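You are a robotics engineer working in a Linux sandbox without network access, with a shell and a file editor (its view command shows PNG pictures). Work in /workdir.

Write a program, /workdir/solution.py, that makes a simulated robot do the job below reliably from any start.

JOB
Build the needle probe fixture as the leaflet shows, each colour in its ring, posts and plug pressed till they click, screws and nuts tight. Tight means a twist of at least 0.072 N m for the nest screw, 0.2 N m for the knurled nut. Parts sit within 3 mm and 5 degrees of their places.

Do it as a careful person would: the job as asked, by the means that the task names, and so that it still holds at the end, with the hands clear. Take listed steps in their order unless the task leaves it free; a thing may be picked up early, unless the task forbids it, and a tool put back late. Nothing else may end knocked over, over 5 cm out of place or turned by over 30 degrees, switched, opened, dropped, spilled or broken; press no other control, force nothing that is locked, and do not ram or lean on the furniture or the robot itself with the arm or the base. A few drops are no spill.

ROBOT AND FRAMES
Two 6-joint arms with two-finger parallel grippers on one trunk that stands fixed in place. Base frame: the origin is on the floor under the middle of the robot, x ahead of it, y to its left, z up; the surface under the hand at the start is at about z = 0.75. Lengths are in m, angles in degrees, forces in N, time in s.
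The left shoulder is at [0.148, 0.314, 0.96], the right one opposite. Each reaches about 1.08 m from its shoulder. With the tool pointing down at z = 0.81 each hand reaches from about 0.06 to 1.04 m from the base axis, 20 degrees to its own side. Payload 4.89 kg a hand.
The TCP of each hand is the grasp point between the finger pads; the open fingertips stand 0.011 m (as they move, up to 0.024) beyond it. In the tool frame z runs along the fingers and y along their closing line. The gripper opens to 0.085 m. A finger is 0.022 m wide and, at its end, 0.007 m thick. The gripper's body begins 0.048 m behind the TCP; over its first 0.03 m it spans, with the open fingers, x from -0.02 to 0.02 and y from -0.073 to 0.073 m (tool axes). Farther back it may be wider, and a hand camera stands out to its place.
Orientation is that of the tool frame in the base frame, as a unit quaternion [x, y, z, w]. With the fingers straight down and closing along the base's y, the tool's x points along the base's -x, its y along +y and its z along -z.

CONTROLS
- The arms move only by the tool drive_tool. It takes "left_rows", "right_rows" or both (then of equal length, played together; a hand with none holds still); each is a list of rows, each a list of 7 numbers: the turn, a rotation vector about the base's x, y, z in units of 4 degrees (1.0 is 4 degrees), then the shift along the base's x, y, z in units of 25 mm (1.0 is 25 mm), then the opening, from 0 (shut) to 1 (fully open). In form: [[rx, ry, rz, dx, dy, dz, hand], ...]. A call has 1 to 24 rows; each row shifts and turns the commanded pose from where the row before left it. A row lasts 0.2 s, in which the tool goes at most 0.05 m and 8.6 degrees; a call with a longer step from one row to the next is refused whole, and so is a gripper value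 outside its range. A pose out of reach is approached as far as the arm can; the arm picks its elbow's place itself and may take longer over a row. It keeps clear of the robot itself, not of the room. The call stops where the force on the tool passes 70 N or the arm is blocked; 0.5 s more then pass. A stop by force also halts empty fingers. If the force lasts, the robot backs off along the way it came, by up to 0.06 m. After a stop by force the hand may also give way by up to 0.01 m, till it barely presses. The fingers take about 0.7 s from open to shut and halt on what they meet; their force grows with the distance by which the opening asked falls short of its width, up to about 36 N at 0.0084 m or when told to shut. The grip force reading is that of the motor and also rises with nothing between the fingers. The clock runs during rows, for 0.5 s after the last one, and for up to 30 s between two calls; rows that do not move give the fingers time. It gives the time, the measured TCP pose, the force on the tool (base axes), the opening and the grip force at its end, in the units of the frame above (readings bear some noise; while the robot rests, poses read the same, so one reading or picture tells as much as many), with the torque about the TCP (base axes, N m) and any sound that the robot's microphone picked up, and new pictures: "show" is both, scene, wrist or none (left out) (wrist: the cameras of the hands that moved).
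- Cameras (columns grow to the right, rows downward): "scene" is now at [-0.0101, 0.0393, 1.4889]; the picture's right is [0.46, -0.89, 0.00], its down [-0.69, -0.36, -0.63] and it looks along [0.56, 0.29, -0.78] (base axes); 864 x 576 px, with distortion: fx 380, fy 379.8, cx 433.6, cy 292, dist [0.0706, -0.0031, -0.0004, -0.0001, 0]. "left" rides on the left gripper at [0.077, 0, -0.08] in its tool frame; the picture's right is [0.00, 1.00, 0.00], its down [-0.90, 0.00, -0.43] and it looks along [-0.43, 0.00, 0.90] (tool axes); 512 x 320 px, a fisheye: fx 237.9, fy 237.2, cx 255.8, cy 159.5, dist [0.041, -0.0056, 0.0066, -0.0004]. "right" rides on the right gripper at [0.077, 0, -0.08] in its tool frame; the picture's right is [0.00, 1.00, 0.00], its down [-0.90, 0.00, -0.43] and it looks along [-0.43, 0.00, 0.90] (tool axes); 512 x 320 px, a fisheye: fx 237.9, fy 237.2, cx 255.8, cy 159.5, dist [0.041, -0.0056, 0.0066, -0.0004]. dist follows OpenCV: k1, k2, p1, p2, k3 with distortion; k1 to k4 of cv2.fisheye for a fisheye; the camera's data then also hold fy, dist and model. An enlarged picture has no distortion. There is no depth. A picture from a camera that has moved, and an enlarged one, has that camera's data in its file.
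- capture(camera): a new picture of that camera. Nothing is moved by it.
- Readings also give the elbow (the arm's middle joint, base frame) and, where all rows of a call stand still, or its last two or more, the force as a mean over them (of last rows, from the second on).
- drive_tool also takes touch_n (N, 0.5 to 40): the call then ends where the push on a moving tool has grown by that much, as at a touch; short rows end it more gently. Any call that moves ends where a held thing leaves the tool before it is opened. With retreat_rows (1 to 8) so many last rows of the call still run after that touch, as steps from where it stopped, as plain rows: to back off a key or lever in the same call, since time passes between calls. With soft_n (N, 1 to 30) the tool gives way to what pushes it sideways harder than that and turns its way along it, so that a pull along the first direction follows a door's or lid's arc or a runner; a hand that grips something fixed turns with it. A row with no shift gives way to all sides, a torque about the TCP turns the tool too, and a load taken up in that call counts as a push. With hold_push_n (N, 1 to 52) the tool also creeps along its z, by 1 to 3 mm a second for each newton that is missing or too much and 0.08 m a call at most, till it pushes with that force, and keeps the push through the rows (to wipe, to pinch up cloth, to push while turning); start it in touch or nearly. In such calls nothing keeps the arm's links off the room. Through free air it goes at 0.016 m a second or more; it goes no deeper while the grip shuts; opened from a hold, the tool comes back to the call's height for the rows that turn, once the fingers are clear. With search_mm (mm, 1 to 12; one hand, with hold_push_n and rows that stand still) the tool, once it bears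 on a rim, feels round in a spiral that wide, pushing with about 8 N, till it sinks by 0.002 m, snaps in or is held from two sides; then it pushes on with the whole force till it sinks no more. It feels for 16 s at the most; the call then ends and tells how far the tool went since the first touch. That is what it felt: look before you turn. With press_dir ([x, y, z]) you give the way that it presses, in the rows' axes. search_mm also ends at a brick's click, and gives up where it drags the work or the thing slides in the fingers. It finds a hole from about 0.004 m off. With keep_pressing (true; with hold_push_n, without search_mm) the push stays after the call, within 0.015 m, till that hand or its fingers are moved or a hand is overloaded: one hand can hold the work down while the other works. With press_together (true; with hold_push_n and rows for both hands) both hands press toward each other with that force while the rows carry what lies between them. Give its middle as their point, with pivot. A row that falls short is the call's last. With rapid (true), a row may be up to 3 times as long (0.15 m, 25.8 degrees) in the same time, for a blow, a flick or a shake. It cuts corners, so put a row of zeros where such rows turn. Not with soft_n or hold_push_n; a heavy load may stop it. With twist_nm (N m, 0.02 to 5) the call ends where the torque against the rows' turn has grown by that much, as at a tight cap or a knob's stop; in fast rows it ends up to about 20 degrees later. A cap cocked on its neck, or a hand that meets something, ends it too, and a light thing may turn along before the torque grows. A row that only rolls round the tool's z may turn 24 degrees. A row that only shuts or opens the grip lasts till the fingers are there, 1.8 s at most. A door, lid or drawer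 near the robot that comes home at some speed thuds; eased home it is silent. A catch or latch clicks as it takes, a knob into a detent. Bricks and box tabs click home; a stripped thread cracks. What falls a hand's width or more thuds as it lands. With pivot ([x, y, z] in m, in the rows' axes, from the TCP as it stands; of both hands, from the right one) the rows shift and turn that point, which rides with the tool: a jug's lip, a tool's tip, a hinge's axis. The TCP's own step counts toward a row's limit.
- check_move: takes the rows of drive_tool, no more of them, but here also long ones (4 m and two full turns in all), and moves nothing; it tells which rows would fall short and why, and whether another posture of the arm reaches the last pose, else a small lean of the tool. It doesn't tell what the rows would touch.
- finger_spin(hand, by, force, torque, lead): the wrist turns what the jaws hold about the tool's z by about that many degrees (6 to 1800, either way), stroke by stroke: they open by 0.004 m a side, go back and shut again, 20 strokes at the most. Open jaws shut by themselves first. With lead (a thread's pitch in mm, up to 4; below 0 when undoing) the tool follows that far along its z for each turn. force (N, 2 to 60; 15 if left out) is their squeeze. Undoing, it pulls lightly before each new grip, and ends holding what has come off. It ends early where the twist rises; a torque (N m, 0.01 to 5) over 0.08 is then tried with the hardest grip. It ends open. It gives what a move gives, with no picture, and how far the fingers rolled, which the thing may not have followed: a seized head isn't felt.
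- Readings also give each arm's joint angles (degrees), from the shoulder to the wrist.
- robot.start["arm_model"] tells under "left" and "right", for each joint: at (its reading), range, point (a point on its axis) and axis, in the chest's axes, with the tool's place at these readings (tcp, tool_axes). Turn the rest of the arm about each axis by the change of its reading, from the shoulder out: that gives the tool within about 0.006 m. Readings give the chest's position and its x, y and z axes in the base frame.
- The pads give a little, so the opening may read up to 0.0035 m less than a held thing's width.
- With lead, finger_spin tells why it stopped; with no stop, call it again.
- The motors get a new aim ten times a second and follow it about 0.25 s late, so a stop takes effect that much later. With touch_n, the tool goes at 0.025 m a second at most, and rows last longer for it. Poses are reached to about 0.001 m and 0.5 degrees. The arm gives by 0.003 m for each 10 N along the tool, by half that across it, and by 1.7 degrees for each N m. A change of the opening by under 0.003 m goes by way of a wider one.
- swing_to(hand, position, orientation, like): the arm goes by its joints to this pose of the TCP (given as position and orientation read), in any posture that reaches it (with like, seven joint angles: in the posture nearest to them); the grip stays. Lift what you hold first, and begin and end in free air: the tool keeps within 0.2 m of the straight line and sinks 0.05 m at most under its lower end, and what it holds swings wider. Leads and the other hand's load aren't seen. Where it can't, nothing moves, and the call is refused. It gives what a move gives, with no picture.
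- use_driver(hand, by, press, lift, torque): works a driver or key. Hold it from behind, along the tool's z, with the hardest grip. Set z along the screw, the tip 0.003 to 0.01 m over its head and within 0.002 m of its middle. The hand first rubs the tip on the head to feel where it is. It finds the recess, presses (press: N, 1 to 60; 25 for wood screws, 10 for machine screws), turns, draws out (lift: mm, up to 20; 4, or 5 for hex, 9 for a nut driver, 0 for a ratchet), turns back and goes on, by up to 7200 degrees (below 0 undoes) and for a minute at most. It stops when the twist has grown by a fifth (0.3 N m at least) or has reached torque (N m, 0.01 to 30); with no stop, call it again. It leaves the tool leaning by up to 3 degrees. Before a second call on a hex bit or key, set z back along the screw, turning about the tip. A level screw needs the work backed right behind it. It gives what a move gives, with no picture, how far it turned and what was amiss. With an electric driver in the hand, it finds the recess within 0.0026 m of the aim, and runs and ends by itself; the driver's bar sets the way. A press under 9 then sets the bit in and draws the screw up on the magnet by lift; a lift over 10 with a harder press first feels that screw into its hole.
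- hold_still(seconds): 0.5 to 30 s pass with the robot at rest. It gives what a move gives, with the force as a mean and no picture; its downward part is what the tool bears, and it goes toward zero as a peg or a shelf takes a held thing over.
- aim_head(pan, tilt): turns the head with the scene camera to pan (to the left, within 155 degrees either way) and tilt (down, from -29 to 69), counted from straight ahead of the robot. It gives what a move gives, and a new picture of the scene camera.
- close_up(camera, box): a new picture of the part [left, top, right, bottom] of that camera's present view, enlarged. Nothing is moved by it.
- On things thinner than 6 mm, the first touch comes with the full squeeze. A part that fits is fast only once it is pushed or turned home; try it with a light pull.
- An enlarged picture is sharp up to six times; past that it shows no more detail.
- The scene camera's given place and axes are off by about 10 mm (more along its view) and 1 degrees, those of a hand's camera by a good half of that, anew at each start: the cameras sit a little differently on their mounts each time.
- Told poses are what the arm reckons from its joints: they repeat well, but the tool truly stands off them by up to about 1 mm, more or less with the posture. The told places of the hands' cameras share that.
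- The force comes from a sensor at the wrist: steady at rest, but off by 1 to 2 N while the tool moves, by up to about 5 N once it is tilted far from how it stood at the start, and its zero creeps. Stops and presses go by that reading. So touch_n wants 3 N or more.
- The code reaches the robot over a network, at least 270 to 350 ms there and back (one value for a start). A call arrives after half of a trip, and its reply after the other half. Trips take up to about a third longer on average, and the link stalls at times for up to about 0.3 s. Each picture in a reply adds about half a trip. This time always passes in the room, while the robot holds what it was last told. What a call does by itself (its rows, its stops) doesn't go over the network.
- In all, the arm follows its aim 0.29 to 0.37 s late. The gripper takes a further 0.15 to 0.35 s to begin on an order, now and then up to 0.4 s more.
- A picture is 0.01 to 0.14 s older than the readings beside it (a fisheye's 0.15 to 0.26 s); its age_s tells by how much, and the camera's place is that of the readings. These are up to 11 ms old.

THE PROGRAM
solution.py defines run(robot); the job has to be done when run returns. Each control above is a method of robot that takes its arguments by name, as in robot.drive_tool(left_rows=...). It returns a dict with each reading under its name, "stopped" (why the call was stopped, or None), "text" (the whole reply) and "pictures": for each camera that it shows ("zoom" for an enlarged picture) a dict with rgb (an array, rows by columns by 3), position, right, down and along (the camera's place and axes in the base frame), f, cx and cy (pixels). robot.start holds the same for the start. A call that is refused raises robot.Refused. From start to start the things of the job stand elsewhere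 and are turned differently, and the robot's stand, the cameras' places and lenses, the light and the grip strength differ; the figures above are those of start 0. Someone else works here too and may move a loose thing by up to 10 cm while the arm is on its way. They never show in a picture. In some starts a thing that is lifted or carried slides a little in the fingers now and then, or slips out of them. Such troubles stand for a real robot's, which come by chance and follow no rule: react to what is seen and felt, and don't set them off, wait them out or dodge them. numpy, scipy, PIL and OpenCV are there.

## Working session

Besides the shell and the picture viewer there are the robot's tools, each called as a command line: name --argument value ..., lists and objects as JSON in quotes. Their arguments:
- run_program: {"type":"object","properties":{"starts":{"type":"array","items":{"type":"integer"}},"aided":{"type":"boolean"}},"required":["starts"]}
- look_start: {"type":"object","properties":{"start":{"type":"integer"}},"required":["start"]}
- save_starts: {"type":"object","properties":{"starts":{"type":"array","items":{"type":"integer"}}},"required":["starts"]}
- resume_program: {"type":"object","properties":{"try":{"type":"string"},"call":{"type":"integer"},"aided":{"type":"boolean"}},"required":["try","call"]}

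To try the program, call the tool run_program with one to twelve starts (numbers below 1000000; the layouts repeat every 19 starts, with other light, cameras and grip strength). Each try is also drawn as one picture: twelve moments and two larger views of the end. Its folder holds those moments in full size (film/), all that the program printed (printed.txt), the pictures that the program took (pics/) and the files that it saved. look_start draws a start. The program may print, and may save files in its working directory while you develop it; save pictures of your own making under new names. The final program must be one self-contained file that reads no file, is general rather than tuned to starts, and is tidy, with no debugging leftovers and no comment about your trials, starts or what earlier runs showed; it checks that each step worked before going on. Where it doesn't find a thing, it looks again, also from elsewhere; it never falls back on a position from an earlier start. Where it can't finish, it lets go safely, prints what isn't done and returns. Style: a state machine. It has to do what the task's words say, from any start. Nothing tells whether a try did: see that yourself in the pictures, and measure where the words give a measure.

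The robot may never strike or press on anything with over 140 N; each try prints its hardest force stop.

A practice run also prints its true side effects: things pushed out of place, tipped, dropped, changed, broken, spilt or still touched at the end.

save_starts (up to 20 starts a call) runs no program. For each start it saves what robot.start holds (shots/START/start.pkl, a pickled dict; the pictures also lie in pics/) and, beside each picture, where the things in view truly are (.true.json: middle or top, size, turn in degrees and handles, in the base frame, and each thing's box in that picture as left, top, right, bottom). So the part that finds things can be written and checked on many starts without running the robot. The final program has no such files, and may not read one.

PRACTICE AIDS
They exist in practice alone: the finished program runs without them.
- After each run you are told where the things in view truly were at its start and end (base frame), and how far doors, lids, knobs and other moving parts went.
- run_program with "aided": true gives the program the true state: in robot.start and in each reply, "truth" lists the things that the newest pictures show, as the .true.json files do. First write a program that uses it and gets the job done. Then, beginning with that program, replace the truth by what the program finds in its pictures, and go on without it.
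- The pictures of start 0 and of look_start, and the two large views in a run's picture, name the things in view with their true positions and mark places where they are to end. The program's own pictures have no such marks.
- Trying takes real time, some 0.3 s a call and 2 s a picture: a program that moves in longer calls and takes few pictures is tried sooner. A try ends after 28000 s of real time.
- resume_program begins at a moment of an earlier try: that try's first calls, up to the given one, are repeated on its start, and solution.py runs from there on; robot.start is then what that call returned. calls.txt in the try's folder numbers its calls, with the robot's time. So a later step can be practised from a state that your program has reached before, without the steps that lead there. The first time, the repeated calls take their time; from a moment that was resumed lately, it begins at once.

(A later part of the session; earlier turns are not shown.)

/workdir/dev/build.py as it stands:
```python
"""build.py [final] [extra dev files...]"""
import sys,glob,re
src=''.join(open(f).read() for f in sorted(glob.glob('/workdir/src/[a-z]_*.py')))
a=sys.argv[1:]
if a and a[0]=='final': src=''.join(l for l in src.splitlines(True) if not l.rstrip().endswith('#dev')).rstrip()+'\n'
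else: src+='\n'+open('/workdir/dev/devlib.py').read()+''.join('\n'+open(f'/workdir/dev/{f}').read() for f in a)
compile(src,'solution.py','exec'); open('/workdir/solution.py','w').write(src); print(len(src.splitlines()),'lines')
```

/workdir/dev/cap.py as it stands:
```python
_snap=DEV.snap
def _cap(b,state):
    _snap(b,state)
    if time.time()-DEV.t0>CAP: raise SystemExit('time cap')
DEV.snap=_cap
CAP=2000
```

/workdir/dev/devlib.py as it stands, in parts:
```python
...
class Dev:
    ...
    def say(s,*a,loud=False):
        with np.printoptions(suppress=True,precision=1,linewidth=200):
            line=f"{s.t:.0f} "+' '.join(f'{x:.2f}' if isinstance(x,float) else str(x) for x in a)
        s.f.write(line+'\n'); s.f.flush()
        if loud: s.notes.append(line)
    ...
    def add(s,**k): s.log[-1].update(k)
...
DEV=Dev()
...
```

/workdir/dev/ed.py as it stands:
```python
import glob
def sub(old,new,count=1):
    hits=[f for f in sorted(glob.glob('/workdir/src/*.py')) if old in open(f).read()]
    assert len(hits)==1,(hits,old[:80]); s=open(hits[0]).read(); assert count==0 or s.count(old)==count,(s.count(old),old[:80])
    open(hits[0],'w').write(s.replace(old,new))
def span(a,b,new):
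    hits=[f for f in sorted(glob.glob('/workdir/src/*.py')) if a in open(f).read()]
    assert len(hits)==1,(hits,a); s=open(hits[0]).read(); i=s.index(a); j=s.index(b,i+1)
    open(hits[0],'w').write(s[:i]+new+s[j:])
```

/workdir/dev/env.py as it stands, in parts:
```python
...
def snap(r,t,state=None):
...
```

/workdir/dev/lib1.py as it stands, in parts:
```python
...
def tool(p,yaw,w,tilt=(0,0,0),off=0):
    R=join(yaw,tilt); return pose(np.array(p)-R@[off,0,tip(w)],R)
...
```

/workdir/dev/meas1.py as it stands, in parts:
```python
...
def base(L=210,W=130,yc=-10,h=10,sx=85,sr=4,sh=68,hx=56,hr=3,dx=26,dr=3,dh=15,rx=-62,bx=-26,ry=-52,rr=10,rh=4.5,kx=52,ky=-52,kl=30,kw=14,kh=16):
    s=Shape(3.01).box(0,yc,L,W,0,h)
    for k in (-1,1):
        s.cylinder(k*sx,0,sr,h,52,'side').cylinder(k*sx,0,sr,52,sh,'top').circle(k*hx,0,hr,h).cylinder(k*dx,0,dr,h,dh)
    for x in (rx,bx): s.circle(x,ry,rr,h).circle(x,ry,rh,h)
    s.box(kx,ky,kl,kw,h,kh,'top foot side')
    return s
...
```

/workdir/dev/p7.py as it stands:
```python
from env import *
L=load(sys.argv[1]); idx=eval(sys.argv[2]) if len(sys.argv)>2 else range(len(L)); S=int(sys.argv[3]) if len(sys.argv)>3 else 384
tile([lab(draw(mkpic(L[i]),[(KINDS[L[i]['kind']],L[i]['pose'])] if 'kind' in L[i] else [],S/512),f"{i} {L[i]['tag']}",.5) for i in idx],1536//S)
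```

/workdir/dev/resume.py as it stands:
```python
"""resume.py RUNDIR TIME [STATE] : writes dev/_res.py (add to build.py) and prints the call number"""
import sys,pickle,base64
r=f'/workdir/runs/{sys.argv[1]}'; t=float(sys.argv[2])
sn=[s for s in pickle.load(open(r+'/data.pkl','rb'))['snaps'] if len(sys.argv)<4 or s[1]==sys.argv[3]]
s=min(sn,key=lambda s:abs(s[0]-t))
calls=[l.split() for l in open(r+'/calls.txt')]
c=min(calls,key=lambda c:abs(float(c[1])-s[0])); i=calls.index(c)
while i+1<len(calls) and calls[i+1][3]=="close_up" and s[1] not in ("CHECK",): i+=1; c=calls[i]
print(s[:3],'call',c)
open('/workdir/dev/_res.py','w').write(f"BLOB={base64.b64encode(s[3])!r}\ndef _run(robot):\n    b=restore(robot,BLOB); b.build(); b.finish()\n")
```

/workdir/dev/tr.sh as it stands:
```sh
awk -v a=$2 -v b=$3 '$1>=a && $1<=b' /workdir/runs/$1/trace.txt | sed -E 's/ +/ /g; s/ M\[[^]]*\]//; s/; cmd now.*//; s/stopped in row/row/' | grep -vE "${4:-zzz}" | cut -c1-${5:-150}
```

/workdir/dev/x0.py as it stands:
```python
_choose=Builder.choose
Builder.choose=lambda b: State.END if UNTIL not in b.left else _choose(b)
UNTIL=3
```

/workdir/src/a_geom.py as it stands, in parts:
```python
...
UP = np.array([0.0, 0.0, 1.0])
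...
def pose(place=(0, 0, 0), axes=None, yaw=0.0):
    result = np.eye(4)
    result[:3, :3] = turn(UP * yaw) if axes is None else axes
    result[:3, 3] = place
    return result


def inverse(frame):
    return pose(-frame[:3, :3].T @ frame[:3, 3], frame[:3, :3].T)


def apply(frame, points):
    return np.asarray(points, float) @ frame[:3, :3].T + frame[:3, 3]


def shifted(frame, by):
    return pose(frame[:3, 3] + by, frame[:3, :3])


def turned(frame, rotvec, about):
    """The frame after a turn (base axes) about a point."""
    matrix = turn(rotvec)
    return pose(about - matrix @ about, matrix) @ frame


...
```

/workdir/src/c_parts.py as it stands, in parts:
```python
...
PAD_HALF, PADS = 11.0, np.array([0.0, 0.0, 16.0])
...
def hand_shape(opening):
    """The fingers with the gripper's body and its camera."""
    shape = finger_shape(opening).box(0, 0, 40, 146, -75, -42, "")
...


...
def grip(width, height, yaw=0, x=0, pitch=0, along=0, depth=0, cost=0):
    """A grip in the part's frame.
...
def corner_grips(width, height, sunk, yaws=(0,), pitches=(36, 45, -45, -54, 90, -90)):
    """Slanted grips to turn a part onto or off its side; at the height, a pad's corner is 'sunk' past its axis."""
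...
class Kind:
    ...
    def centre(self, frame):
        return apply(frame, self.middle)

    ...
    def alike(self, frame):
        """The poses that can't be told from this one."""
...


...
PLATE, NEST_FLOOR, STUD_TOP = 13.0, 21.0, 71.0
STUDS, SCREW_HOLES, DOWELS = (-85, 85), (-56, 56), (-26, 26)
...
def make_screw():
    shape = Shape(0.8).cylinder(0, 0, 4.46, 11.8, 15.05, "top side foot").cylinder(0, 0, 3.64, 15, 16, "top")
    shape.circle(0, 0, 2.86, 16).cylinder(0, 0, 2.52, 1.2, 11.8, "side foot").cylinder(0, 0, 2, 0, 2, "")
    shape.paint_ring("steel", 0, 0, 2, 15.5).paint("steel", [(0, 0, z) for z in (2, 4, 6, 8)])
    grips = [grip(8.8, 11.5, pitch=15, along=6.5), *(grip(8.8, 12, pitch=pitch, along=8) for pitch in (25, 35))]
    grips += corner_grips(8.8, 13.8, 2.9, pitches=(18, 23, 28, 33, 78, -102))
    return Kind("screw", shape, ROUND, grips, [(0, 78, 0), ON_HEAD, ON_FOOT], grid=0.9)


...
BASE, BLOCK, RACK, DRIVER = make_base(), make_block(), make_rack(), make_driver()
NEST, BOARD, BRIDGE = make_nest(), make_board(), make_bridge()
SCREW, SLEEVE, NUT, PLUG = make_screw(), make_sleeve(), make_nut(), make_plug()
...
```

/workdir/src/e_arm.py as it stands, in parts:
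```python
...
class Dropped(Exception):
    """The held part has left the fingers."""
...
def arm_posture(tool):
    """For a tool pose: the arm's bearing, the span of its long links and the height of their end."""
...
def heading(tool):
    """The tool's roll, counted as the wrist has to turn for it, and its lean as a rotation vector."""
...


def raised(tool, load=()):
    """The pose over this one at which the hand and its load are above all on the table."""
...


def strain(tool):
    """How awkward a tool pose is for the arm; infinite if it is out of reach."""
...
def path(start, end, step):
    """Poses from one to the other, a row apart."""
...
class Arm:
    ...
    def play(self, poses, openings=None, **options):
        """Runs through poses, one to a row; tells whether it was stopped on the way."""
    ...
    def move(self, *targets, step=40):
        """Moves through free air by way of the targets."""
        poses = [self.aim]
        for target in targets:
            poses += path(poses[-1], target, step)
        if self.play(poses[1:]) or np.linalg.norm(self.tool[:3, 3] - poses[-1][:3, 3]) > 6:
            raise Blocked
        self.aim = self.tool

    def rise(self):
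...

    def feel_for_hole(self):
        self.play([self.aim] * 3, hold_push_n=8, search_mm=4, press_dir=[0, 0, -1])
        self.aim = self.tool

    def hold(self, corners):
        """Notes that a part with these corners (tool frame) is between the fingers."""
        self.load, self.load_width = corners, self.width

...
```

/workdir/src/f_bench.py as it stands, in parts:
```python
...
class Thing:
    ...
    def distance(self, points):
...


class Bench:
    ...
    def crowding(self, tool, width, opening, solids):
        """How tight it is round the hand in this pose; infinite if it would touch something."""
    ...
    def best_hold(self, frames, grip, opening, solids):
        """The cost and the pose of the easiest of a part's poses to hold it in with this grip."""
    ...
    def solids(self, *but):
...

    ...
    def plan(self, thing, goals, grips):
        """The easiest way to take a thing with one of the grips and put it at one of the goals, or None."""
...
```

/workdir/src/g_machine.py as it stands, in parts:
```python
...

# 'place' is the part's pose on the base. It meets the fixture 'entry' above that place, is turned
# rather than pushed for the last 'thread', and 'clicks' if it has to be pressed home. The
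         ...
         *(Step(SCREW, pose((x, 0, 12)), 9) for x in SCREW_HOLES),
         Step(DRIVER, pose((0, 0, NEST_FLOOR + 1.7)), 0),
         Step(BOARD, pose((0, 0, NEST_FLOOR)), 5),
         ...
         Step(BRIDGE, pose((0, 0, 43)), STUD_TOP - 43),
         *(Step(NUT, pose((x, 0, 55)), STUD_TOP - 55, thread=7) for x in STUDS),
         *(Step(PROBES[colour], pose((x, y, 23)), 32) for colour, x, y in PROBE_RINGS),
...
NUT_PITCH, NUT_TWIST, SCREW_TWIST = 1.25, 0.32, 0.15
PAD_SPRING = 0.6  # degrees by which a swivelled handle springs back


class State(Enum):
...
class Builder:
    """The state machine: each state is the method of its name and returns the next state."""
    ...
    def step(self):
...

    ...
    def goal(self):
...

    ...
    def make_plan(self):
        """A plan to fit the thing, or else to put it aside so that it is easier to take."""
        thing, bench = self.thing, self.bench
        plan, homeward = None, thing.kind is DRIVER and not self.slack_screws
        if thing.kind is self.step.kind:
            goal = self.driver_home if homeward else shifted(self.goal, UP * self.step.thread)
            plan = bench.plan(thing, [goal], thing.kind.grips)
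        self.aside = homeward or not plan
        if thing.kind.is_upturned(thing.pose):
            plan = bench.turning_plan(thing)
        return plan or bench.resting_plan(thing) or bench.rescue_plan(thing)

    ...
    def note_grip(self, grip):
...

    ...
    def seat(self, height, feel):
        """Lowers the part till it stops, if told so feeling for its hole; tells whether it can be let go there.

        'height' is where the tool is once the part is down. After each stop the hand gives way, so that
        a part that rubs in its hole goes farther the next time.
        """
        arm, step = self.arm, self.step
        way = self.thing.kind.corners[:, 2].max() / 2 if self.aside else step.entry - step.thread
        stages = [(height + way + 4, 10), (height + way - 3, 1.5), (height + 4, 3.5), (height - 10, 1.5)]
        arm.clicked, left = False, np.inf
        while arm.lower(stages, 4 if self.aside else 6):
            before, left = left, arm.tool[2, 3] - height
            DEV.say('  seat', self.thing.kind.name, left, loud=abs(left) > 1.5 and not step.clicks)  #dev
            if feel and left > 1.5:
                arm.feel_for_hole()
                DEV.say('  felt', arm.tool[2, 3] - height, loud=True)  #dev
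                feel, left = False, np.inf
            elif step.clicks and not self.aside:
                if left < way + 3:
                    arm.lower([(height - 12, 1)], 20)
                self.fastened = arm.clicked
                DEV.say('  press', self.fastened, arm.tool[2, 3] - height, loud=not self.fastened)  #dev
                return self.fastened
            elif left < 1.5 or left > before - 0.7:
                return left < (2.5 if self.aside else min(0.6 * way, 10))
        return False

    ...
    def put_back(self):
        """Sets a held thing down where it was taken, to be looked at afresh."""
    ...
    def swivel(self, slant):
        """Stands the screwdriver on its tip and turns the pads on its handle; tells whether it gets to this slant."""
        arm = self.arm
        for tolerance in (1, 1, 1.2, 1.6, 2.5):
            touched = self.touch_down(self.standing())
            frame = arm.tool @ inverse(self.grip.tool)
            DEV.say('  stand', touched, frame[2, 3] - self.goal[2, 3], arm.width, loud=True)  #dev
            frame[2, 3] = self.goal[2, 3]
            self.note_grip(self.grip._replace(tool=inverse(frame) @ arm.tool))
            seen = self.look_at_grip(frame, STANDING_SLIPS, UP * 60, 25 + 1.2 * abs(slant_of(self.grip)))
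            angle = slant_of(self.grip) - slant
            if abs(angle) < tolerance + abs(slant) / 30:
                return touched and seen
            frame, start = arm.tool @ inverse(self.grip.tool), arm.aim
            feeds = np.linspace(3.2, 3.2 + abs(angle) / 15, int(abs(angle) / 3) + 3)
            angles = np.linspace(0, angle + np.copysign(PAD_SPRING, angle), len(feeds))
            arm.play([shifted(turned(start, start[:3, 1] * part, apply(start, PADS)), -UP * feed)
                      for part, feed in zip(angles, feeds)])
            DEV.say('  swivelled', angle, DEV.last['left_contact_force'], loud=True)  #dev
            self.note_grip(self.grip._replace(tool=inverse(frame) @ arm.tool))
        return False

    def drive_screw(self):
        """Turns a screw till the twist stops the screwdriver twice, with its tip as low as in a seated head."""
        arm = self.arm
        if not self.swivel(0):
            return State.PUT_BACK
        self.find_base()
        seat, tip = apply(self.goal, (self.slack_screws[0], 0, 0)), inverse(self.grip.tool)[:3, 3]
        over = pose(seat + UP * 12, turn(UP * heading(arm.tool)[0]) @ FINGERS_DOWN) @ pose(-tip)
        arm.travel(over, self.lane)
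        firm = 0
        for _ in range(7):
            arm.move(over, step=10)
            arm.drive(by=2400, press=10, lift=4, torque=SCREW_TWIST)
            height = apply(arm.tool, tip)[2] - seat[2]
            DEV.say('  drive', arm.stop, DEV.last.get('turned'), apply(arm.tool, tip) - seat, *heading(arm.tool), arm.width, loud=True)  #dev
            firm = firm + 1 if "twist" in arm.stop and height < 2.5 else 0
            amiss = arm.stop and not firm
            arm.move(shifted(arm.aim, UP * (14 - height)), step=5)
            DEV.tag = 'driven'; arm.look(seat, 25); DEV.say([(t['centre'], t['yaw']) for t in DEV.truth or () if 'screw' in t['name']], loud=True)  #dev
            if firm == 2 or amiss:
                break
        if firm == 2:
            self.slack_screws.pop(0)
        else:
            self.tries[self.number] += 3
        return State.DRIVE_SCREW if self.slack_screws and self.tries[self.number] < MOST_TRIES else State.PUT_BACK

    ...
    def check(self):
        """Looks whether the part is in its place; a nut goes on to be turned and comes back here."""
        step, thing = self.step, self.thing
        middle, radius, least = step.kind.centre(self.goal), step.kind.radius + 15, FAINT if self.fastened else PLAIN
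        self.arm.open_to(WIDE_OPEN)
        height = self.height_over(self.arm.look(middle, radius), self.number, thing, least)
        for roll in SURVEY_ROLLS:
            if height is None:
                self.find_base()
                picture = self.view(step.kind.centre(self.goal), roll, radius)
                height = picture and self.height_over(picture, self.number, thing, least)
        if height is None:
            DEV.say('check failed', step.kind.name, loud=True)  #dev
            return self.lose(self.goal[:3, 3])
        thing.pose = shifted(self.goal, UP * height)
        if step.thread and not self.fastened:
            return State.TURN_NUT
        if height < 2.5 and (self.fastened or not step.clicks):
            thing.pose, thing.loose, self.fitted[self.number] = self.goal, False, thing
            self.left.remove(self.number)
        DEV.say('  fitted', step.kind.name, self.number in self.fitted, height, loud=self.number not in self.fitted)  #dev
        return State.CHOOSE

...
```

```bash
cd /workdir/dev; cat > e1.py <<'EOF'
from ed import *
sub('''    grips += corner_grips(8.8, 13.8, 2.9, pitches=(18, 23, 28, 33, 78, -102))
''','''    grips += corner_grips(8.8, 11.6, 2.9, pitches=(18, 23, 28, 33, -102))
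    grips += [grip(8.8, 13, 0, 0, pitch, along, 3, 4 + abs(along) / 3) for pitch, along in product((78, -78), (0, 8, -8))]
''')
EOF
python3 e1.py; cat > t4.py <<'EOF'
from env import *
for r,ts in (('32_308',(408,464,498,552,596)),('32_312',(306,347,414,458))):
  for t in ts:
    b=snap(r,t,'APPROACH'); th=b.thing; be=b.bench
    p=b.make_plan(); print(r,t,th.centre(),'plan',round(p.cost,1),b.aside,heading(p.tool),'->',SCREW.centre(p.goal),heading(p.goal@p.grip.tool))
    sol=be.solids(th)
    for g in corner_grips(8.8, 11.6, 2.9, pitches=(18, 23, 28, 33)):
        print('    put',round(be.best_hold(SCREW.alike(b.goal),g,13.8,sol)[0],1),'take',[(round(strain(f@g.tool),1),round(be.crowding(f@g.tool,8.8,16,sol),1),round(arm_posture(f@g.tool)[2]-750)) for f in SCREW.alike(th.pose)])
EOF
python3 t4.py
```

```text
32_308 408 [770.93 198.46 754.76] plan 24.3 True (np.float64(-85.20727898574916), array([-0.62, -0.05,  0.  ])) -> [636.   316.   754.86] (np.float64(89.99999999999999), array([-0.,  0.,  0.]))
    put inf take [(inf, inf, 49), (np.float64(5.1), inf, 163)]
    put inf take [(inf, inf, 5), (np.float64(4.8), inf, 176)]
    put inf take [(inf, inf, -33), (np.float64(4.4), inf, 189)]
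    put inf take [(inf, inf, -67), (np.float64(4.1), inf, 202)]
32_308 464 [636.   332.   754.86] plan 18.7 True (np.float64(90.0), array([-45.,   0.,   0.])) -> [524.   332.   754.86] (np.float64(89.99999999999997), array([-45.,   0.,   0.]))
    put inf take [(inf, inf, 67), (np.float64(5.0), inf, 206)]
    put inf take [(inf, inf, 39), (np.float64(4.7), np.float64(2.1), 216)]
    put inf take [(inf, inf, 10), (np.float64(4.3), np.float64(0.4), 225)]
    put inf take [(inf, inf, -20), (np.float64(4.0), np.float64(0.0), 234)]
32_308 498 [524.   332.   754.86] plan 18.6 True (np.float64(89.99999999999997), array([-45.,   0.,   0.])) -> [460.   396.   754.86] (np.float64(89.99999999999999), array([-45.,   0.,   0.]))
    put inf take [(inf, inf, 67), (np.float64(5.0), inf, 213)]
    put inf take [(inf, inf, 41), (np.float64(4.7), np.float64(2.1), 223)]
    put inf take [(inf, inf, 13), (np.float64(4.3), np.float64(0.4), 232)]
    put inf take [(inf, inf, -15), (np.float64(4.0), np.float64(0.0), 240)]
32_308 552 [523.03 326.8  754.9 ] plan 18.1 True (np.float64(49.33735765704767), array([-33.96,  29.18,   0.  ])) -> [492.   412.   754.86] (np.float64(90.0), array([-45.,   0.,   0.]))
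    put inf take [(inf, inf, 69), (np.float64(4.5), inf, 229)]
    put inf take [(inf, inf, 45), (np.float64(4.2), np.float64(8.1), 242)]
    put inf take [(inf, inf, 20), (np.float64(3.9), np.float64(0.3), 254)]
    put inf take [(inf, inf, -5), (np.float64(3.5), np.float64(0.0), 263)]
32_308 596 [492.   412.   754.86] plan 17.6 True (np.float64(89.99999999999997), array([-60.,   0.,   0.])) -> [492.   316.   754.86] (np.float64(89.99999999999997), array([-60.,   0.,   0.]))
    put inf take [(inf, inf, 68), (np.float64(5.0), np.float64(0.0), 221)]
    put inf take [(inf, inf, 43), (np.float64(4.7), np.float64(0.0), 233)]
    put inf take [(inf, inf, 16), (np.float64(4.3), np.float64(0.0), 243)]
    put inf take [(inf, inf, -10), (np.float64(4.0), np.float64(0.0), 251)]
32_312 306 [769.79 -57.51 753.89] plan 21.2 True (np.float64(22.656530932615553), array([ 0.08, -0.19,  0.  ])) -> [620.   108.   753.86] (np.float64(90.0), array([ 0., -0.,  0.]))
    put inf take [(inf, inf, 68), (inf, np.float64(0.2), 225)]
    put inf take [(inf, inf, 43), (inf, np.float64(0.4), 238)]
    put inf take [(inf, inf, 18), (inf, np.float64(0.8), 249)]
    put inf take [(inf, inf, -8), (inf, np.float64(1.5), 259)]
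32_312 347 [620.   108.   753.86] plan 19.3 True (np.float64(89.99999999999999), array([-45.,   0.,   0.])) -> [508.   332.   753.86] (np.float64(89.99999999999997), array([-45.,   0.,   0.]))
    put inf take [(inf, inf, 50), (np.float64(5.0), np.float64(1.7), 159)]
    put inf take [(inf, inf, 5), (np.float64(4.7), np.float64(1.6), 172)]
    put inf take [(inf, inf, -35), (np.float64(4.3), np.float64(1.4), 185)]
    put inf take [(inf, inf, -69), (np.float64(4.0), np.float64(0.7), 198)]
32_312 414 [615.5   94.6  753.65] plan 21.0 True (np.float64(-12.594486005075527), array([-0.92, -4.11,  0.  ])) -> [508.   332.   753.86] (np.float64(90.0), array([-0.,  0.,  0.]))
    put inf take [(inf, inf, -150), (inf, inf, 37)]
    put inf take [(inf, inf, -170), (inf, inf, 61)]
    put inf take [(inf, inf, -189), (inf, np.float64(5.8), 85)]
    put inf take [(inf, inf, -207), (inf, np.float64(0.2), 108)]
32_312 458 [508.   332.   753.86] plan 18.6 True (np.float64(-90.00000000000003), array([45., -0.,  0.])) -> [444.   380.   753.86] (np.float64(90.0), array([-45.,   0.,   0.]))
    put inf take [(inf, inf, 65), (np.float64(5.0), np.float64(0.2), 196)]
    put inf take [(inf, inf, 35), (np.float64(4.7), np.float64(0.0), 206)]
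    put inf take [(inf, inf, 4), (np.float64(4.3), np.float64(0.0), 215)]
    put inf take [(inf, inf, -28), (np.float64(4.0), np.float64(0.0), 224)]
```

```bash
cd /workdir/dev; cat > t4.py <<'EOF'
from env import *
for r,t in (('32_308',498),('32_316',150)):
  b=snap(r,t,'APPROACH'); th=b.thing; be=b.bench; sol=be.solids(th)
  for n in (1,2):
    b.number=n; sol=be.solids(th,*[x for x in be.things if x.kind is SCREW])
    for lift in (0,1,2.2,3.5):
      print(r,n,lift,end=' ')
      for g in corner_grips(8.8, 11.6, 2.9, pitches=(18, 23, 28, 33,40)):
        c,f=be.best_hold(SCREW.alike(shifted(b.goal,UP*lift)),g,13.8,sol)
        print(f'{c:.1f}', '' if f is None else f'(roll {heading(f@g.tool)[0]:.0f})',end='; ')
      print()
b.number=2
for g in corner_grips(8.8, 11.6, 2.9, pitches=(18, 33)):
  for f in SCREW.alike(shifted(b.goal,UP*2.2))[::2]:
    T=f@g.tool; h=hand_shape(13.8); d=h.distance(apply(inverse(T),sol)); i=d.argmin()
    print(f'{heading(T)[0]:.0f} strain {strain(T):.1f} gap {d[i]:.1f}',apply(inverse(b.base),sol[i]),apply(inverse(T),sol[i]), 'wall',h.distance(apply(inverse(T),be.walls)).min().round())
EOF
python3 t4.py
```

```text
32_308 1 0 inf ; inf ; inf ; inf ; inf ; 
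32_308 1 1 inf ; inf ; inf ; inf ; inf ; 
32_308 1 2.2 6.3 (roll -90); inf ; inf ; inf ; inf ; 
32_308 1 3.5 4.5 (roll -90); 6.5 (roll -90); inf ; inf ; inf ; 
32_308 2 0 inf ; inf ; inf ; inf ; inf ; 
32_308 2 1 inf ; inf ; inf ; inf ; inf ; 
32_308 2 2.2 6.3 (roll 90); inf ; inf ; inf ; inf ; 
32_308 2 3.5 4.5 (roll 90); 6.5 (roll 90); inf ; inf ; inf ; 
32_316 1 0 inf ; inf ; inf ; inf ; inf ; 
32_316 1 1 inf ; inf ; inf ; inf ; inf ; 
32_316 1 2.2 6.3 (roll -90); inf ; inf ; inf ; inf ; 
32_316 1 3.5 4.5 (roll -90); 6.5 (roll -90); inf ; inf ; inf ; 
32_316 2 0 inf ; inf ; inf ; inf ; inf ; 
32_316 2 1 inf ; inf ; inf ; inf ; inf ; 
32_316 2 2.2 6.3 (roll 90); inf ; inf ; inf ; inf ; 
32_316 2 3.5 4.5 (roll 90); 6.5 (roll 90); inf ; inf ; inf ; 
-90 strain 2.2 gap -2.8 [46.9   9.67 26.  ] [ 0.35  9.67 20.38] wall 147.0
-60 strain 1.9 gap -3.5 [ 46.9 -17.4  26. ] [  7.47 -10.52  18.07] wall 165.0
-30 strain 1.5 gap -2.3 [44.9   1.93 26.  ] [-4.62 10.58 22.  ] wall 189.0
-0 strain 1.2 gap -3.3 [ 44.9  -13.53  26.  ] [ 4.57 11.1  19.01] wall 197.0
30 strain 1.5 gap -11.6 [86.53 -3.7  70.  ] [ -4.34 -24.59 -24.36] wall 186.0
60 strain 1.9 gap -10.6 [86.53  3.7  70.  ] [  1.49 -18.47 -26.25] wall 162.0
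90 strain 2.2 gap 1.4 [65.    9.67 20.5 ] [ 1.96 -9.67 25.65] wall 144.0
120 strain 2.5 gap -10.6 [86.53 -3.7  70.  ] [  1.49  18.47 -26.25] wall 134.0
150 strain 2.9 gap -11.6 [86.53  3.7  70.  ] [ -4.34  24.59 -24.36] wall 101.0
180 strain inf gap -3.3 [44.9   9.67 26.  ] [  0.89 -11.1   20.21] wall 98.0
-150 strain 2.9 gap -2.3 [44.9  -1.93 26.  ] [ -4.62 -10.58  22.  ] wall 104.0
-120 strain 2.5 gap -3.5 [46.9 17.4 26. ] [ 7.47 10.52 18.07] wall 134.0
-90 strain 3.2 gap -13.7 [-81.   0.  70.] [ 82.26   0.   -88.98] wall 141.0
-60 strain 2.9 gap -3.7 [44.9  5.8 26. ] [-3.05 10.57 18.88] wall 170.0
-30 strain 2.5 gap -3.7 [44.9   1.93 26.  ] [-5.43 10.58 20.42] wall 191.0
-0 strain 2.2 gap -3.7 [ 45.3  -13.53  20.5 ] [ 5.67 10.7  19.78] wall 197.0
30 strain 2.5 gap -5.3 [86.53 -3.7  62.4 ] [-13.01 -24.59 -18.05] wall 190.0
60 strain 2.9 gap -10.5 [87.83  2.83 66.2 ] [ -8.64 -18.36 -25.42] wall 167.0
90 strain 3.2 gap -2.0 [65.   -9.67 20.5 ] [ 1.87  9.67 22.25] wall 137.0
120 strain 3.5 gap -10.5 [87.83 -2.83 66.2 ] [ -8.64  18.36 -25.42] wall 118.0
150 strain 3.9 gap -5.3 [86.53  3.7  62.4 ] [-13.01  24.59 -18.05] wall 74.0
180 strain inf gap -3.7 [45.3  13.53 20.5 ] [  5.67 -10.7   19.78] wall 67.0
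-150 strain 3.9 gap -3.7 [44.9  -1.93 26.  ] [ -5.43 -10.58  20.42] wall 78.0
-120 strain 3.5 gap -3.7 [44.9 -5.8 26. ] [ -3.05 -10.57  18.88] wall 121.0
```

```bash
cd /workdir/dev; grep -n "thread" ../src/*.py | cut -c1-170; cat > e1.py <<'EOF'
from ed import *
sub('''    grips += [grip(8.8, 13, 0, 0, pitch, along, 3, 4 + abs(along) / 3) for pitch, along in product((78, -78), (0, 8, -8))]
''','''    grips += [grip(8.8, 13, pitch=pitch, along=along, depth=3, cost=4 + abs(along) / 3)
              for pitch, along in product((78, -78), (0, 7, -7))]
''')
span('''# 'place' is the part's pose on the base.''','''         Step(DRIVER''','''# 'place' is the part's pose on the base. It meets the fixture 'entry' above that place, may be let go
# 'short' of it (a nut is turned from there), and 'clicks' if it has to be pressed home. The
# screwdriver's step is to tighten the screws; at its place it is brought in line with the hand.
Step = namedtuple("Step", "kind place entry short clicks", defaults=(0, False))
STEPS = [Step(NEST, pose((0, 0, PLATE)), 6),
         *(Step(SCREW, pose((x, 0, 12)), 9, short=3) for x in SCREW_HOLES),
''')
sub('thread=7','short=7')
sub('if step.thread and not self.fastened','if step.kind is NUT and not self.fastened')
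sub('step.thread','step.short',0)
sub('''            feeds = np.linspace(3.2, 3.2 + abs(angle) / 15, int(abs(angle) / 3) + 3)
            angles = np.linspace(0, angle + np.copysign(PAD_SPRING, angle), len(feeds))
            arm.play([shifted(turned(start, start[:3, 1] * part, apply(start, PADS)), -UP * feed)
                      for part, feed in zip(angles, feeds)])
''','''            angles = np.linspace(0, angle + np.copysign(PAD_SPRING, angle), min(int(abs(angle) / 3) + 3, 20))
            arm.bear_down([turned(start, start[:3, 1] * part, apply(start, PADS)) for part in (0, 0, 0, *angles)], 16)
''')
sub('''    def feel_for_hole(self):
        self.play([self.aim] * 3, hold_push_n=8, search_mm=4, press_dir=[0, 0, -1])
        self.aim = self.tool
''','''    def bear_down(self, poses, force, **options):
        """Runs through poses while pressing down with this force."""
        self.play(poses, hold_push_n=force, press_dir=[0, 0, -1], **options)
        self.aim = self.tool
''')
sub('arm.feel_for_hole()','arm.bear_down([arm.aim] * 3, 8, search_mm=4)')
sub('''        if not self.swivel(0):
''','''        if not self.swivel(0) or apply(self.grip.tool, PADS)[2] > HANDLE_END:
''')
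sub('''PAD_SPRING = 0.6  # degrees by which a swivelled handle springs back
''','''PAD_SPRING = 0.6  # degrees by which a swivelled handle springs back
HANDLE_END = 183  # a screwdriver that is held farther than this from its tip is taken anew
''')
EOF
python3 e1.py; python3 build.py x0.py _res.py
```

```text
../src/g_machine.py:4:# rather than pushed for the last 'thread', and 'clicks' if it has to be pressed home. The
../src/g_machine.py:6:Step = namedtuple("Step", "kind place entry thread clicks", defaults=(0, False))
../src/g_machine.py:13:         *(Step(NUT, pose((x, 0, 55)), STUD_TOP - 55, thread=7) for x in STUDS),
../src/g_machine.py:250:            goal = self.driver_home if homeward else shifted(self.goal, UP * self.step.thread)
../src/g_machine.py:362:        way = self.thing.kind.corners[:, 2].max() / 2 if self.aside else step.entry - step.thread
../src/g_machine.py:525:                          for lift in np.arange(0, step.thread + 3, 2.0))[0]
../src/g_machine.py:545:        if step.thread and not self.fastened:
2123 lines
```

resume_program --try "032_start312" --call 156 --aided true

```text
start 312: the program ran to its end; ended at 602 s after 59 calls; force stops 0; side effects: nj driver is still touched; picture: runs/034_start312/film.png
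truly, at the start (base frame, m): board nest middle [0.506, 0.466, 0.756], turned 157.0 degrees; target board middle [0.667, 0.745, 0.758], turned -40.0 degrees; probe bridge middle [0.531, 0.467, 0.769], turned -26.0 degrees; red needle probe middle [0.756, 0.128, 0.783], turned -88.0 degrees; yellow needle probe middle [0.715, 0.091, 0.783], turned -88.0 degrees; green needle probe middle [0.759, 0.056, 0.783], turned -88.0 degrees; white needle probe middle [0.713, 0.163, 0.783], turned -88.0 degrees; black needle probe middle [0.717, 0.055, 0.783], turned -88.0 degrees; green needle probe middle [0.755, 0.164, 0.783], turned -88.0 degrees; red needle probe middle [0.714, 0.127, 0.783], turned -88.0 degrees; yellow needle probe middle [0.757, 0.092, 0.783], turned -88.0 degrees; spacer sleeve middle [0.661, 0.303, 0.765], turned 154.0 degrees; spacer sleeve middle [0.881, 0.361, 0.765], turned 109.0 degrees; nest screw middle [0.707, -0.092, 0.758], turned -177.0 degrees; knurled nut middle [0.601, 0.32, 0.757], turned -20.0 degrees; knurled nut middle [0.743, -0.067, 0.757], turned 92.0 degrees
truly, at the end (base frame, m): board nest middle [0.78, 0.349, 0.769], turned -90.0 degrees; target board middle [0.667, 0.745, 0.758], turned -40.0 degrees; probe bridge middle [0.542, 0.219, 0.756], turned 0.0 degrees; red needle probe middle [0.756, 0.128, 0.783], turned -88.0 degrees; yellow needle probe middle [0.715, 0.091, 0.783], turned -88.0 degrees; green needle probe middle [0.759, 0.056, 0.783], turned -88.0 degrees; white needle probe middle [0.713, 0.163, 0.783], turned -88.0 degrees; black needle probe middle [0.717, 0.055, 0.783], turned -88.0 degrees; green needle probe middle [0.755, 0.164, 0.783], turned -88.0 degrees; red needle probe middle [0.714,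 0.127, 0.783], turned -88.0 degrees; yellow needle probe middle [0.757, 0.092, 0.783], turned -88.0 degrees; spacer sleeve middle [0.661, 0.303, 0.765], turned 154.0 degrees; spacer sleeve middle [0.881, 0.361, 0.765], turned 109.0 degrees; nest screw middle [0.78, 0.294, 0.77], turned -15.0 degrees; knurled nut middle [0.601, 0.32, 0.757], turned -20.0 degrees; knurled nut middle [0.743, -0.067, 0.757], turned 92.0 degrees
The arm could not put back.
The arm could not retire.
Not done: tighten the screws, fit the board, fit the sleeve, fit the sleeve, fit the bridge, fit the nut, fit the nut, fit the black probe, fit the green probe, fit the red probe, fit the yellow probe, fit the red probe, fit the yellow probe, fit the green probe, fit the white probe, fit the plug, fit the black post, fit the red post
sim 602 real 170 cpu 20
```

```bash
cd /workdir/dev; head -12 ../runs/034_start312/notes.txt | cut -c1-300; bash tr.sh 034_start312 480 512 "cand|held" 150
```

```text
502   seat screw -3.10
508   check screw 0.00 [ 0.  -0.  -1.1  0.   0.1  0. ]
539   in hand screwdriver 0.74 [ 0.9  2.3  2.  -0.5  0.3  0.7] [141.7   2.3 106.3] [ -2.3   0.7 168. ]
550   in hand screwdriver 0.72 [-0.1 -0.4  0.6 -0.  -0.2  0. ] [141.6   2.  106.9] [ -2.1   1.2 168.3]
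562   stand True -1.22 34.30
562   in hand screwdriver 0.55 [ 3.9  0.  -6.3  0.1  2.9 -0.1] [144.5   2.   99.9] [ -3.1   0.9 167. ]
571   swivelled 59.85 [0.4, 0.7, 16.5]
574 DRIVE_SCREW screwdriver Blocked() [ 776.5  351.5 1012.7]
574 put back screwdriver
575 PUT_BACK screwdriver Blocked() [ 774.5  350.9 1012. ]
575 put back screwdriver
576 PUT_BACK screwdriver Blocked() [ 774.6  351.  1012. ]
480 . [507.9 316. 773.3] y-91 l60 w23.1 g0.1 F[-2.0, 2.6, 1.3] 
482 . [507.9 316. 773.2] y-91 l60 w8.8 g21.6 F[-2.1, 2.5, 1.3] 
484 . [507.3 315.9 868.8] y-91 l60 w8.8 g21.5 F[-2.1, 1.9, 0.7] 
484 PLACE 2 screw
490 . [740.3 283.8 872.5] y63 l24 w8.8 g21.2 F[-0.8, 0.8, 1.0] 
492 . [780.1 278.1 872.6] y90 l18 w8.8 g22.1 F[-0.4, 0.4, 0.1] 
492 pic 1 PLACE screw
492 in hand screw 0.69 [ 0.6 -0.2 1.7 0.2 0.1 -0.1]
492 pic 2 PLACE screw
492 base 0.78 [0.1 1. 0. 0. 0. 0.1]
496 . [780. 279.1 875.7] y90 l18 w8.8 g21.7 F[-0.6, 0.7, 0.1] 
502 . [779.4 279.2 794.3] y90 l18 w8.8 g22.1 F[-0.7, 1.1, 0.6] row 18 : TOUCH
502 seat screw -3.10
504 . [779.4 279.1 794.3] y90 l18 w13.6 g0.1 F[-0.7, 1.1, 0.6] 
505 . [779.1 279.1 868.6] y90 l18 w13.6 g0.0 F[-0.4, 0.9, 0.1] 
505 CHECK 2 screw
508 . [779.2 279.1 868.7] y90 l18 w85.1 g0.1 F[-0.6, 0.9, 0.3] 
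508 pic 3 CHECK screw
508 check screw 0.00 [ 0. -0. -1.1 0. 0.1 0. ]
508 pic 4 CHECK screw
508 base 0.78 [-0.1 -0. 0. 0. 0. 0. ]
```

```bash
cd /workdir/dev; awk '$1>=560 && $1<=577' ../runs/034_start312/trace.txt | cut -c1-420
```

```text
562      . [762.1 349.6 947.4] y5 l58 w34.3 g21.4 F[-2.8, 5.4, -2.4] M[-0.39, -0.71, -0.63] stopped in row 24 : TOUCH; cmd now lies on the row's line, as far along as the tool got
562   stand True -1.22 34.30
562    pic 10 DRIVE_SCREW screwdriver
562     held 0.55 [ 3.9  0.  -6.3  2.9]
562   in hand screwdriver 0.55 [ 3.9  0.  -6.3  0.1  2.9 -0.1] [144.5   2.   99.9] [ -3.1   0.9 167. ]
571      . [777.8 351.6 951.1] y5 l2 w34.1 g21.2 F[0.4, 0.7, 16.5] M[0.13, -0.14, -0.02] 
571   swivelled 59.85 [0.4, 0.7, 16.5]
574      . [ 776.5  351.5 1012.7] y5 l3 w34.1 g20.9 F[-0.5, -0.1, -1.2] M[0.02, -0.05, 0.0] 
574 DRIVE_SCREW screwdriver Blocked() [ 776.5  351.5 1012.7]
574 RECOVER 3 screwdriver
574 PUT_BACK 3 screwdriver
574 put back screwdriver
575      . [ 774.5  350.9 1012. ] y5 l1 w34.1 g20.8 F[-0.6, 0.5, -1.2] M[-0.06, -0.05, -0.01] 
575 PUT_BACK screwdriver Blocked() [ 774.5  350.9 1012. ]
575 RECOVER 3 screwdriver
575 PUT_BACK 3 screwdriver
575 put back screwdriver
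576      . [ 774.6  351.  1012. ] y5 l1 w34.1 g21.0 F[-0.3, 0.4, -1.3] M[-0.06, -0.02, -0.01] 
576 PUT_BACK screwdriver Blocked() [ 774.6  351.  1012. ]
576 RECOVER 3 screwdriver
576 PUT_BACK 3 screwdriver
576 put back screwdriver
```

```bash
cd /workdir/dev; cat > e1.py <<'EOF'
from ed import *
sub('''        if self.play(poses[1:]) or np.linalg.norm(self.tool[:3, 3] - poses[-1][:3, 3]) > 6:
            raise Blocked
        self.aim = self.tool
''','''        stopped = self.play(poses[1:])
        self.aim = self.tool
        if stopped or np.linalg.norm(self.tool[:3, 3] - poses[-1][:3, 3]) > 6:
            raise Blocked
''')
sub('''    def hold(self, corners):''','''    def ease_off(self):
        self.play([shifted(self.aim, UP * lift) for lift in (10, 20)])
        self.aim = self.tool

    def hold(self, corners):''')
sub('''            self.note_grip(self.grip._replace(tool=inverse(frame) @ arm.tool))
        return False
''','''            self.note_grip(self.grip._replace(tool=inverse(frame) @ arm.tool))
            arm.ease_off()
        return False
''')
EOF
python3 e1.py; python3 build.py x0.py cap.py; python3 p7.py 34_312 "[8,9,10]" 512
```

```text
2132 lines
```

View /tmp/a.png

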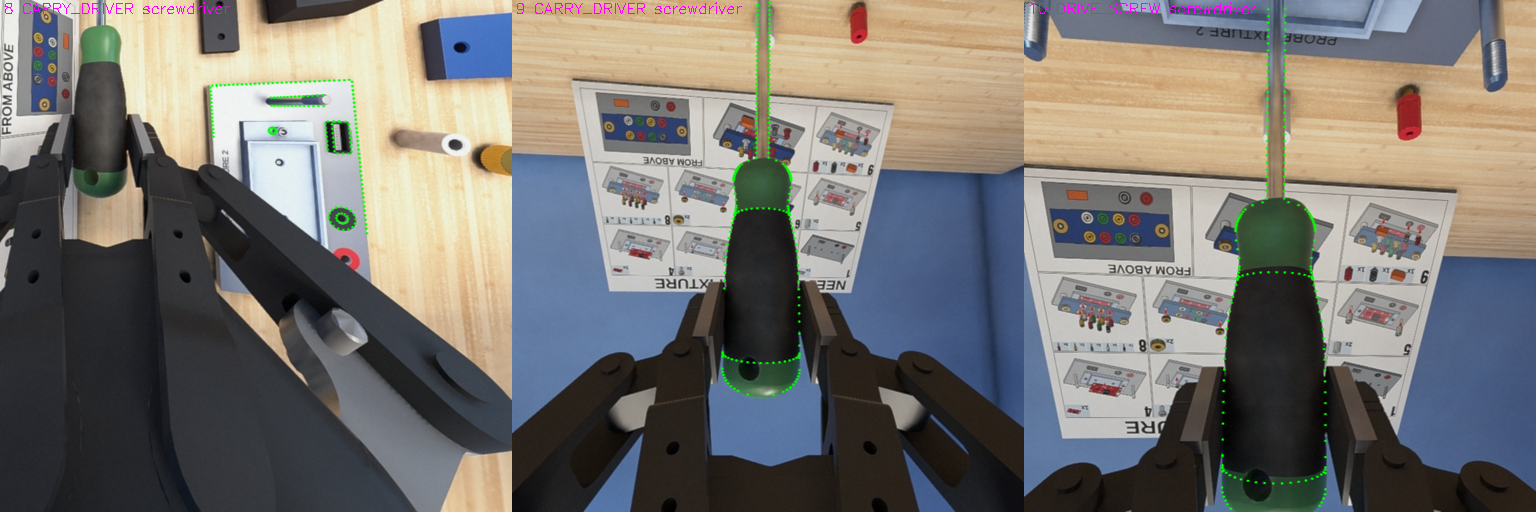

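```bash
cd /workdir/dev; cat > x6.py <<'EOF'
def _ds(self):
    DEV.say('SW',self.swivel(0),loud=True); self.slack_screws=[]
    return State.PUT_BACK
Builder.drive_screw=_ds
EOF
python3 resume.py 032_start316 243 DRIVE_SCREW; python3 build.py x0.py x6.py _res.py
```

```text
(243.2, 'DRIVE_SCREW', 3) call ['92', '243.6', 's', 'close_up']
2134 lines
```

resume_program --try "032_start316" --call 92

```text
start 316: the program ran to its end; ended at 379 s after 46 calls; force stops 0; side effects: none; picture: runs/035_start316/film.png
truly, at the start (base frame, m): board nest middle [0.56, 0.545, 0.756], turned -68.0 degrees; target board middle [0.554, 0.786, 0.76], turned 146.0 degrees; probe bridge middle [0.762, 0.696, 0.756], turned -50.0 degrees; red needle probe middle [0.649, 0.116, 0.783], turned -81.0 degrees; yellow needle probe middle [0.613, 0.074, 0.783], turned -81.0 degrees; green needle probe middle [0.661, 0.045, 0.783], turned -81.0 degrees; white needle probe middle [0.602, 0.145, 0.783], turned -81.0 degrees; black needle probe middle [0.619, 0.038, 0.783], turned -81.0 degrees; green needle probe middle [0.643, 0.152, 0.783], turned -81.0 degrees; red needle probe middle [0.608, 0.109, 0.783], turned -81.0 degrees; yellow needle probe middle [0.655, 0.081, 0.783], turned -81.0 degrees; spacer sleeve middle [0.778, 0.427, 0.765], turned 114.0 degrees; spacer sleeve middle [0.55, 0.401, 0.765], turned -140.0 degrees; knurled nut middle [0.568, 0.303, 0.757], turned -1.0 degrees; knurled nut middle [0.778, 0.017, 0.757], turned -109.0 degrees; red binding post middle [0.679, -0.071, 0.765], turned 162.0 degrees
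truly, at the end (base frame, m): board nest middle [0.681, 0.35, 0.769], turned -90.0 degrees; target board middle [0.554, 0.786, 0.76], turned 146.0 degrees; probe bridge middle [0.762, 0.696, 0.756], turned -50.0 degrees; red needle probe middle [0.649, 0.116, 0.783], turned -81.0 degrees; yellow needle probe middle [0.613, 0.074, 0.783], turned -81.0 degrees; green needle probe middle [0.661, 0.045, 0.783], turned -81.0 degrees; white needle probe middle [0.602, 0.145, 0.783], turned -81.0 degrees; black needle probe middle [0.619, 0.038, 0.783], turned -81.0 degrees; green needle probe middle [0.643, 0.152, 0.783], turned -81.0 degrees; red needle probe middle [0.608, 0.109, 0.783], turned -81.0 degrees; yellow needle probe middle [0.655, 0.081, 0.783], turned -81.0 degrees; spacer sleeve middle [0.778, 0.427, 0.765], turned 114.0 degrees; spacer sleeve middle [0.55, 0.401, 0.765], turned -140.0 degrees; nest screw middle [0.68, 0.294, 0.77], turned -111.0 degrees; knurled nut middle [0.568, 0.303, 0.757], turned -1.0 degrees; knurled nut middle [0.778, 0.017, 0.757], turned -109.0 degrees
Not done: fit the board, fit the sleeve, fit the sleeve, fit the bridge, fit the nut, fit the nut, fit the black probe, fit the green probe, fit the red probe, fit the yellow probe, fit the red probe, fit the yellow probe, fit the green probe, fit the white probe, fit the plug, fit the black post, fit the red post
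sim 379 real 343 cpu 19
```

```bash
cd /workdir/dev; cat ../runs/035_start316/notes.txt | cut -c1-200
```

```text
251   stand True 0.75 33.90
251   in hand screwdriver 0.66 [-0.6 -0.4  0.5  0.   0.  -0. ] [105.1   6.3 146.6] [ -2.5   0.1 167.8]
259   swivelled 38.83 [1.9, 3.1, 14.8]
270   stand True -0.10 31.90
270   in hand screwdriver 0.59 [-0.5 -1.7  0.1  1.  -0.5 -0. ] [  3.8   1.4 180.6] [  0.4  -0.2 164.6]
274   swivelled 1.33 [1.4, 0.0, 14.2]
285   stand True 0.07 31.90
285   in hand screwdriver 0.56 [ 0.5  0.2 -0.   0.2  0.9  0. ] [  4.3   1.7 180.7] [  0.7  -0.3 164.7]
290   swivelled 1.48 [1.9, -1.1, 13.8]
301   stand True -0.05 31.90
301   in hand screwdriver 0.57 [-0.4  0.2  0.  -0.1  0.6  0. ] [  3.1   1.4 180.5] [  0.5  -0.5 164.5]
301 SW True
301 put back screwdriver
313   stand True 0.09 31.90
313   in hand screwdriver 0.59 [-0.1 -0.5  0.   0.2 -0.   0. ] [  3.    0.9 180.6] [  0.5  -0.4 164.6]
321   swivelled -39.56 [-5.3, 0.7, 12.7]
331   stand True -0.06 31.90
331   in hand screwdriver 0.70 [-15.9  -1.1  13.8   0.   -7.1  -0. ] [ 89.6   1.1 153.4] [ -2.   -0.6 164. ]
337   swivelled -7.50 [-6.1, 0.6, 14.4]
348   stand True 0.12 31.90
348   in hand screwdriver 0.66 [ 0.   0.1 -0.  -0.  -0.1  0. ] [105.7   1.  141.6] [ -4.2  -0.6 164.1]
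367   down [ 0.7 -0.7  2.5  1.4 -0.3  0. ] [-0.1 -0.4 -3.2 -0.2 -0.  -0.1]
372   driver 0.59 [ 1.4  2.   0.  -0.   0.  -1.3]
```

```bash
cd /workdir/dev
cat > drop.py <<'EOF'
# practice only: lets go of parts on the way, to exercise the recovery
_place=Builder.place
def _drop_place(b,done=set()):
    h=int(b.robot.start['left_position'][0]*1e4)+int(b.robot.start['pictures']['scene']['f']*100)
    if b.number not in done and not b.aside and DROPS(b.number,h):
        done.add(b.number); rng=np.random.default_rng(h+b.number); arm=b.arm
        P=[arm.aim]*2+path(arm.aim,raised(b.plan.goal@b.grip.tool,arm.load),38); n=int(rng.uniform(0,1)*max(len(P)-2,1))
        P=(P+[P[-1]]*3)[:n+7]; w=arm.width+4; arm.load,arm.load_width=(),None
        arm.play(P,[0]*n+[w]*(len(P)-n)); raise Dropped('mine')
    return _place(b)
Builder.place=_drop_place
_build=Builder.build
def _go_on(b):
    b.left.discard(3); b.slack_screws=[]
    while True:
        _build(b)
        if b.number not in b.left or not b.bench.things or b.step.kind in (NEST,BRIDGE,SLEEVE): break
        DEV.say('GAVE UP',b.number,b.step.kind.name,loud=True); b.put_back()
        b.left.discard(b.number); DEV.first=State.CHOOSE
Builder.build=_go_on
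def _nut(b):
    b.thing.loose=False; b.fitted[b.number]=b.thing; b.left.discard(b.number); return State.CHOOSE
Builder.turn_nut=_nut
Builder.review=lambda b: State.END
MOST_TRIES=10
DROPS=lambda n,h: n in (2,6,9,11,14,17,18,19) or n==(0,4,7)[h%3]
EOF
sed -i 's/^CAP=.*/CAP=3000/' cap.py; python3 build.py drop.py cap.py
```

```text
2155 lines
```

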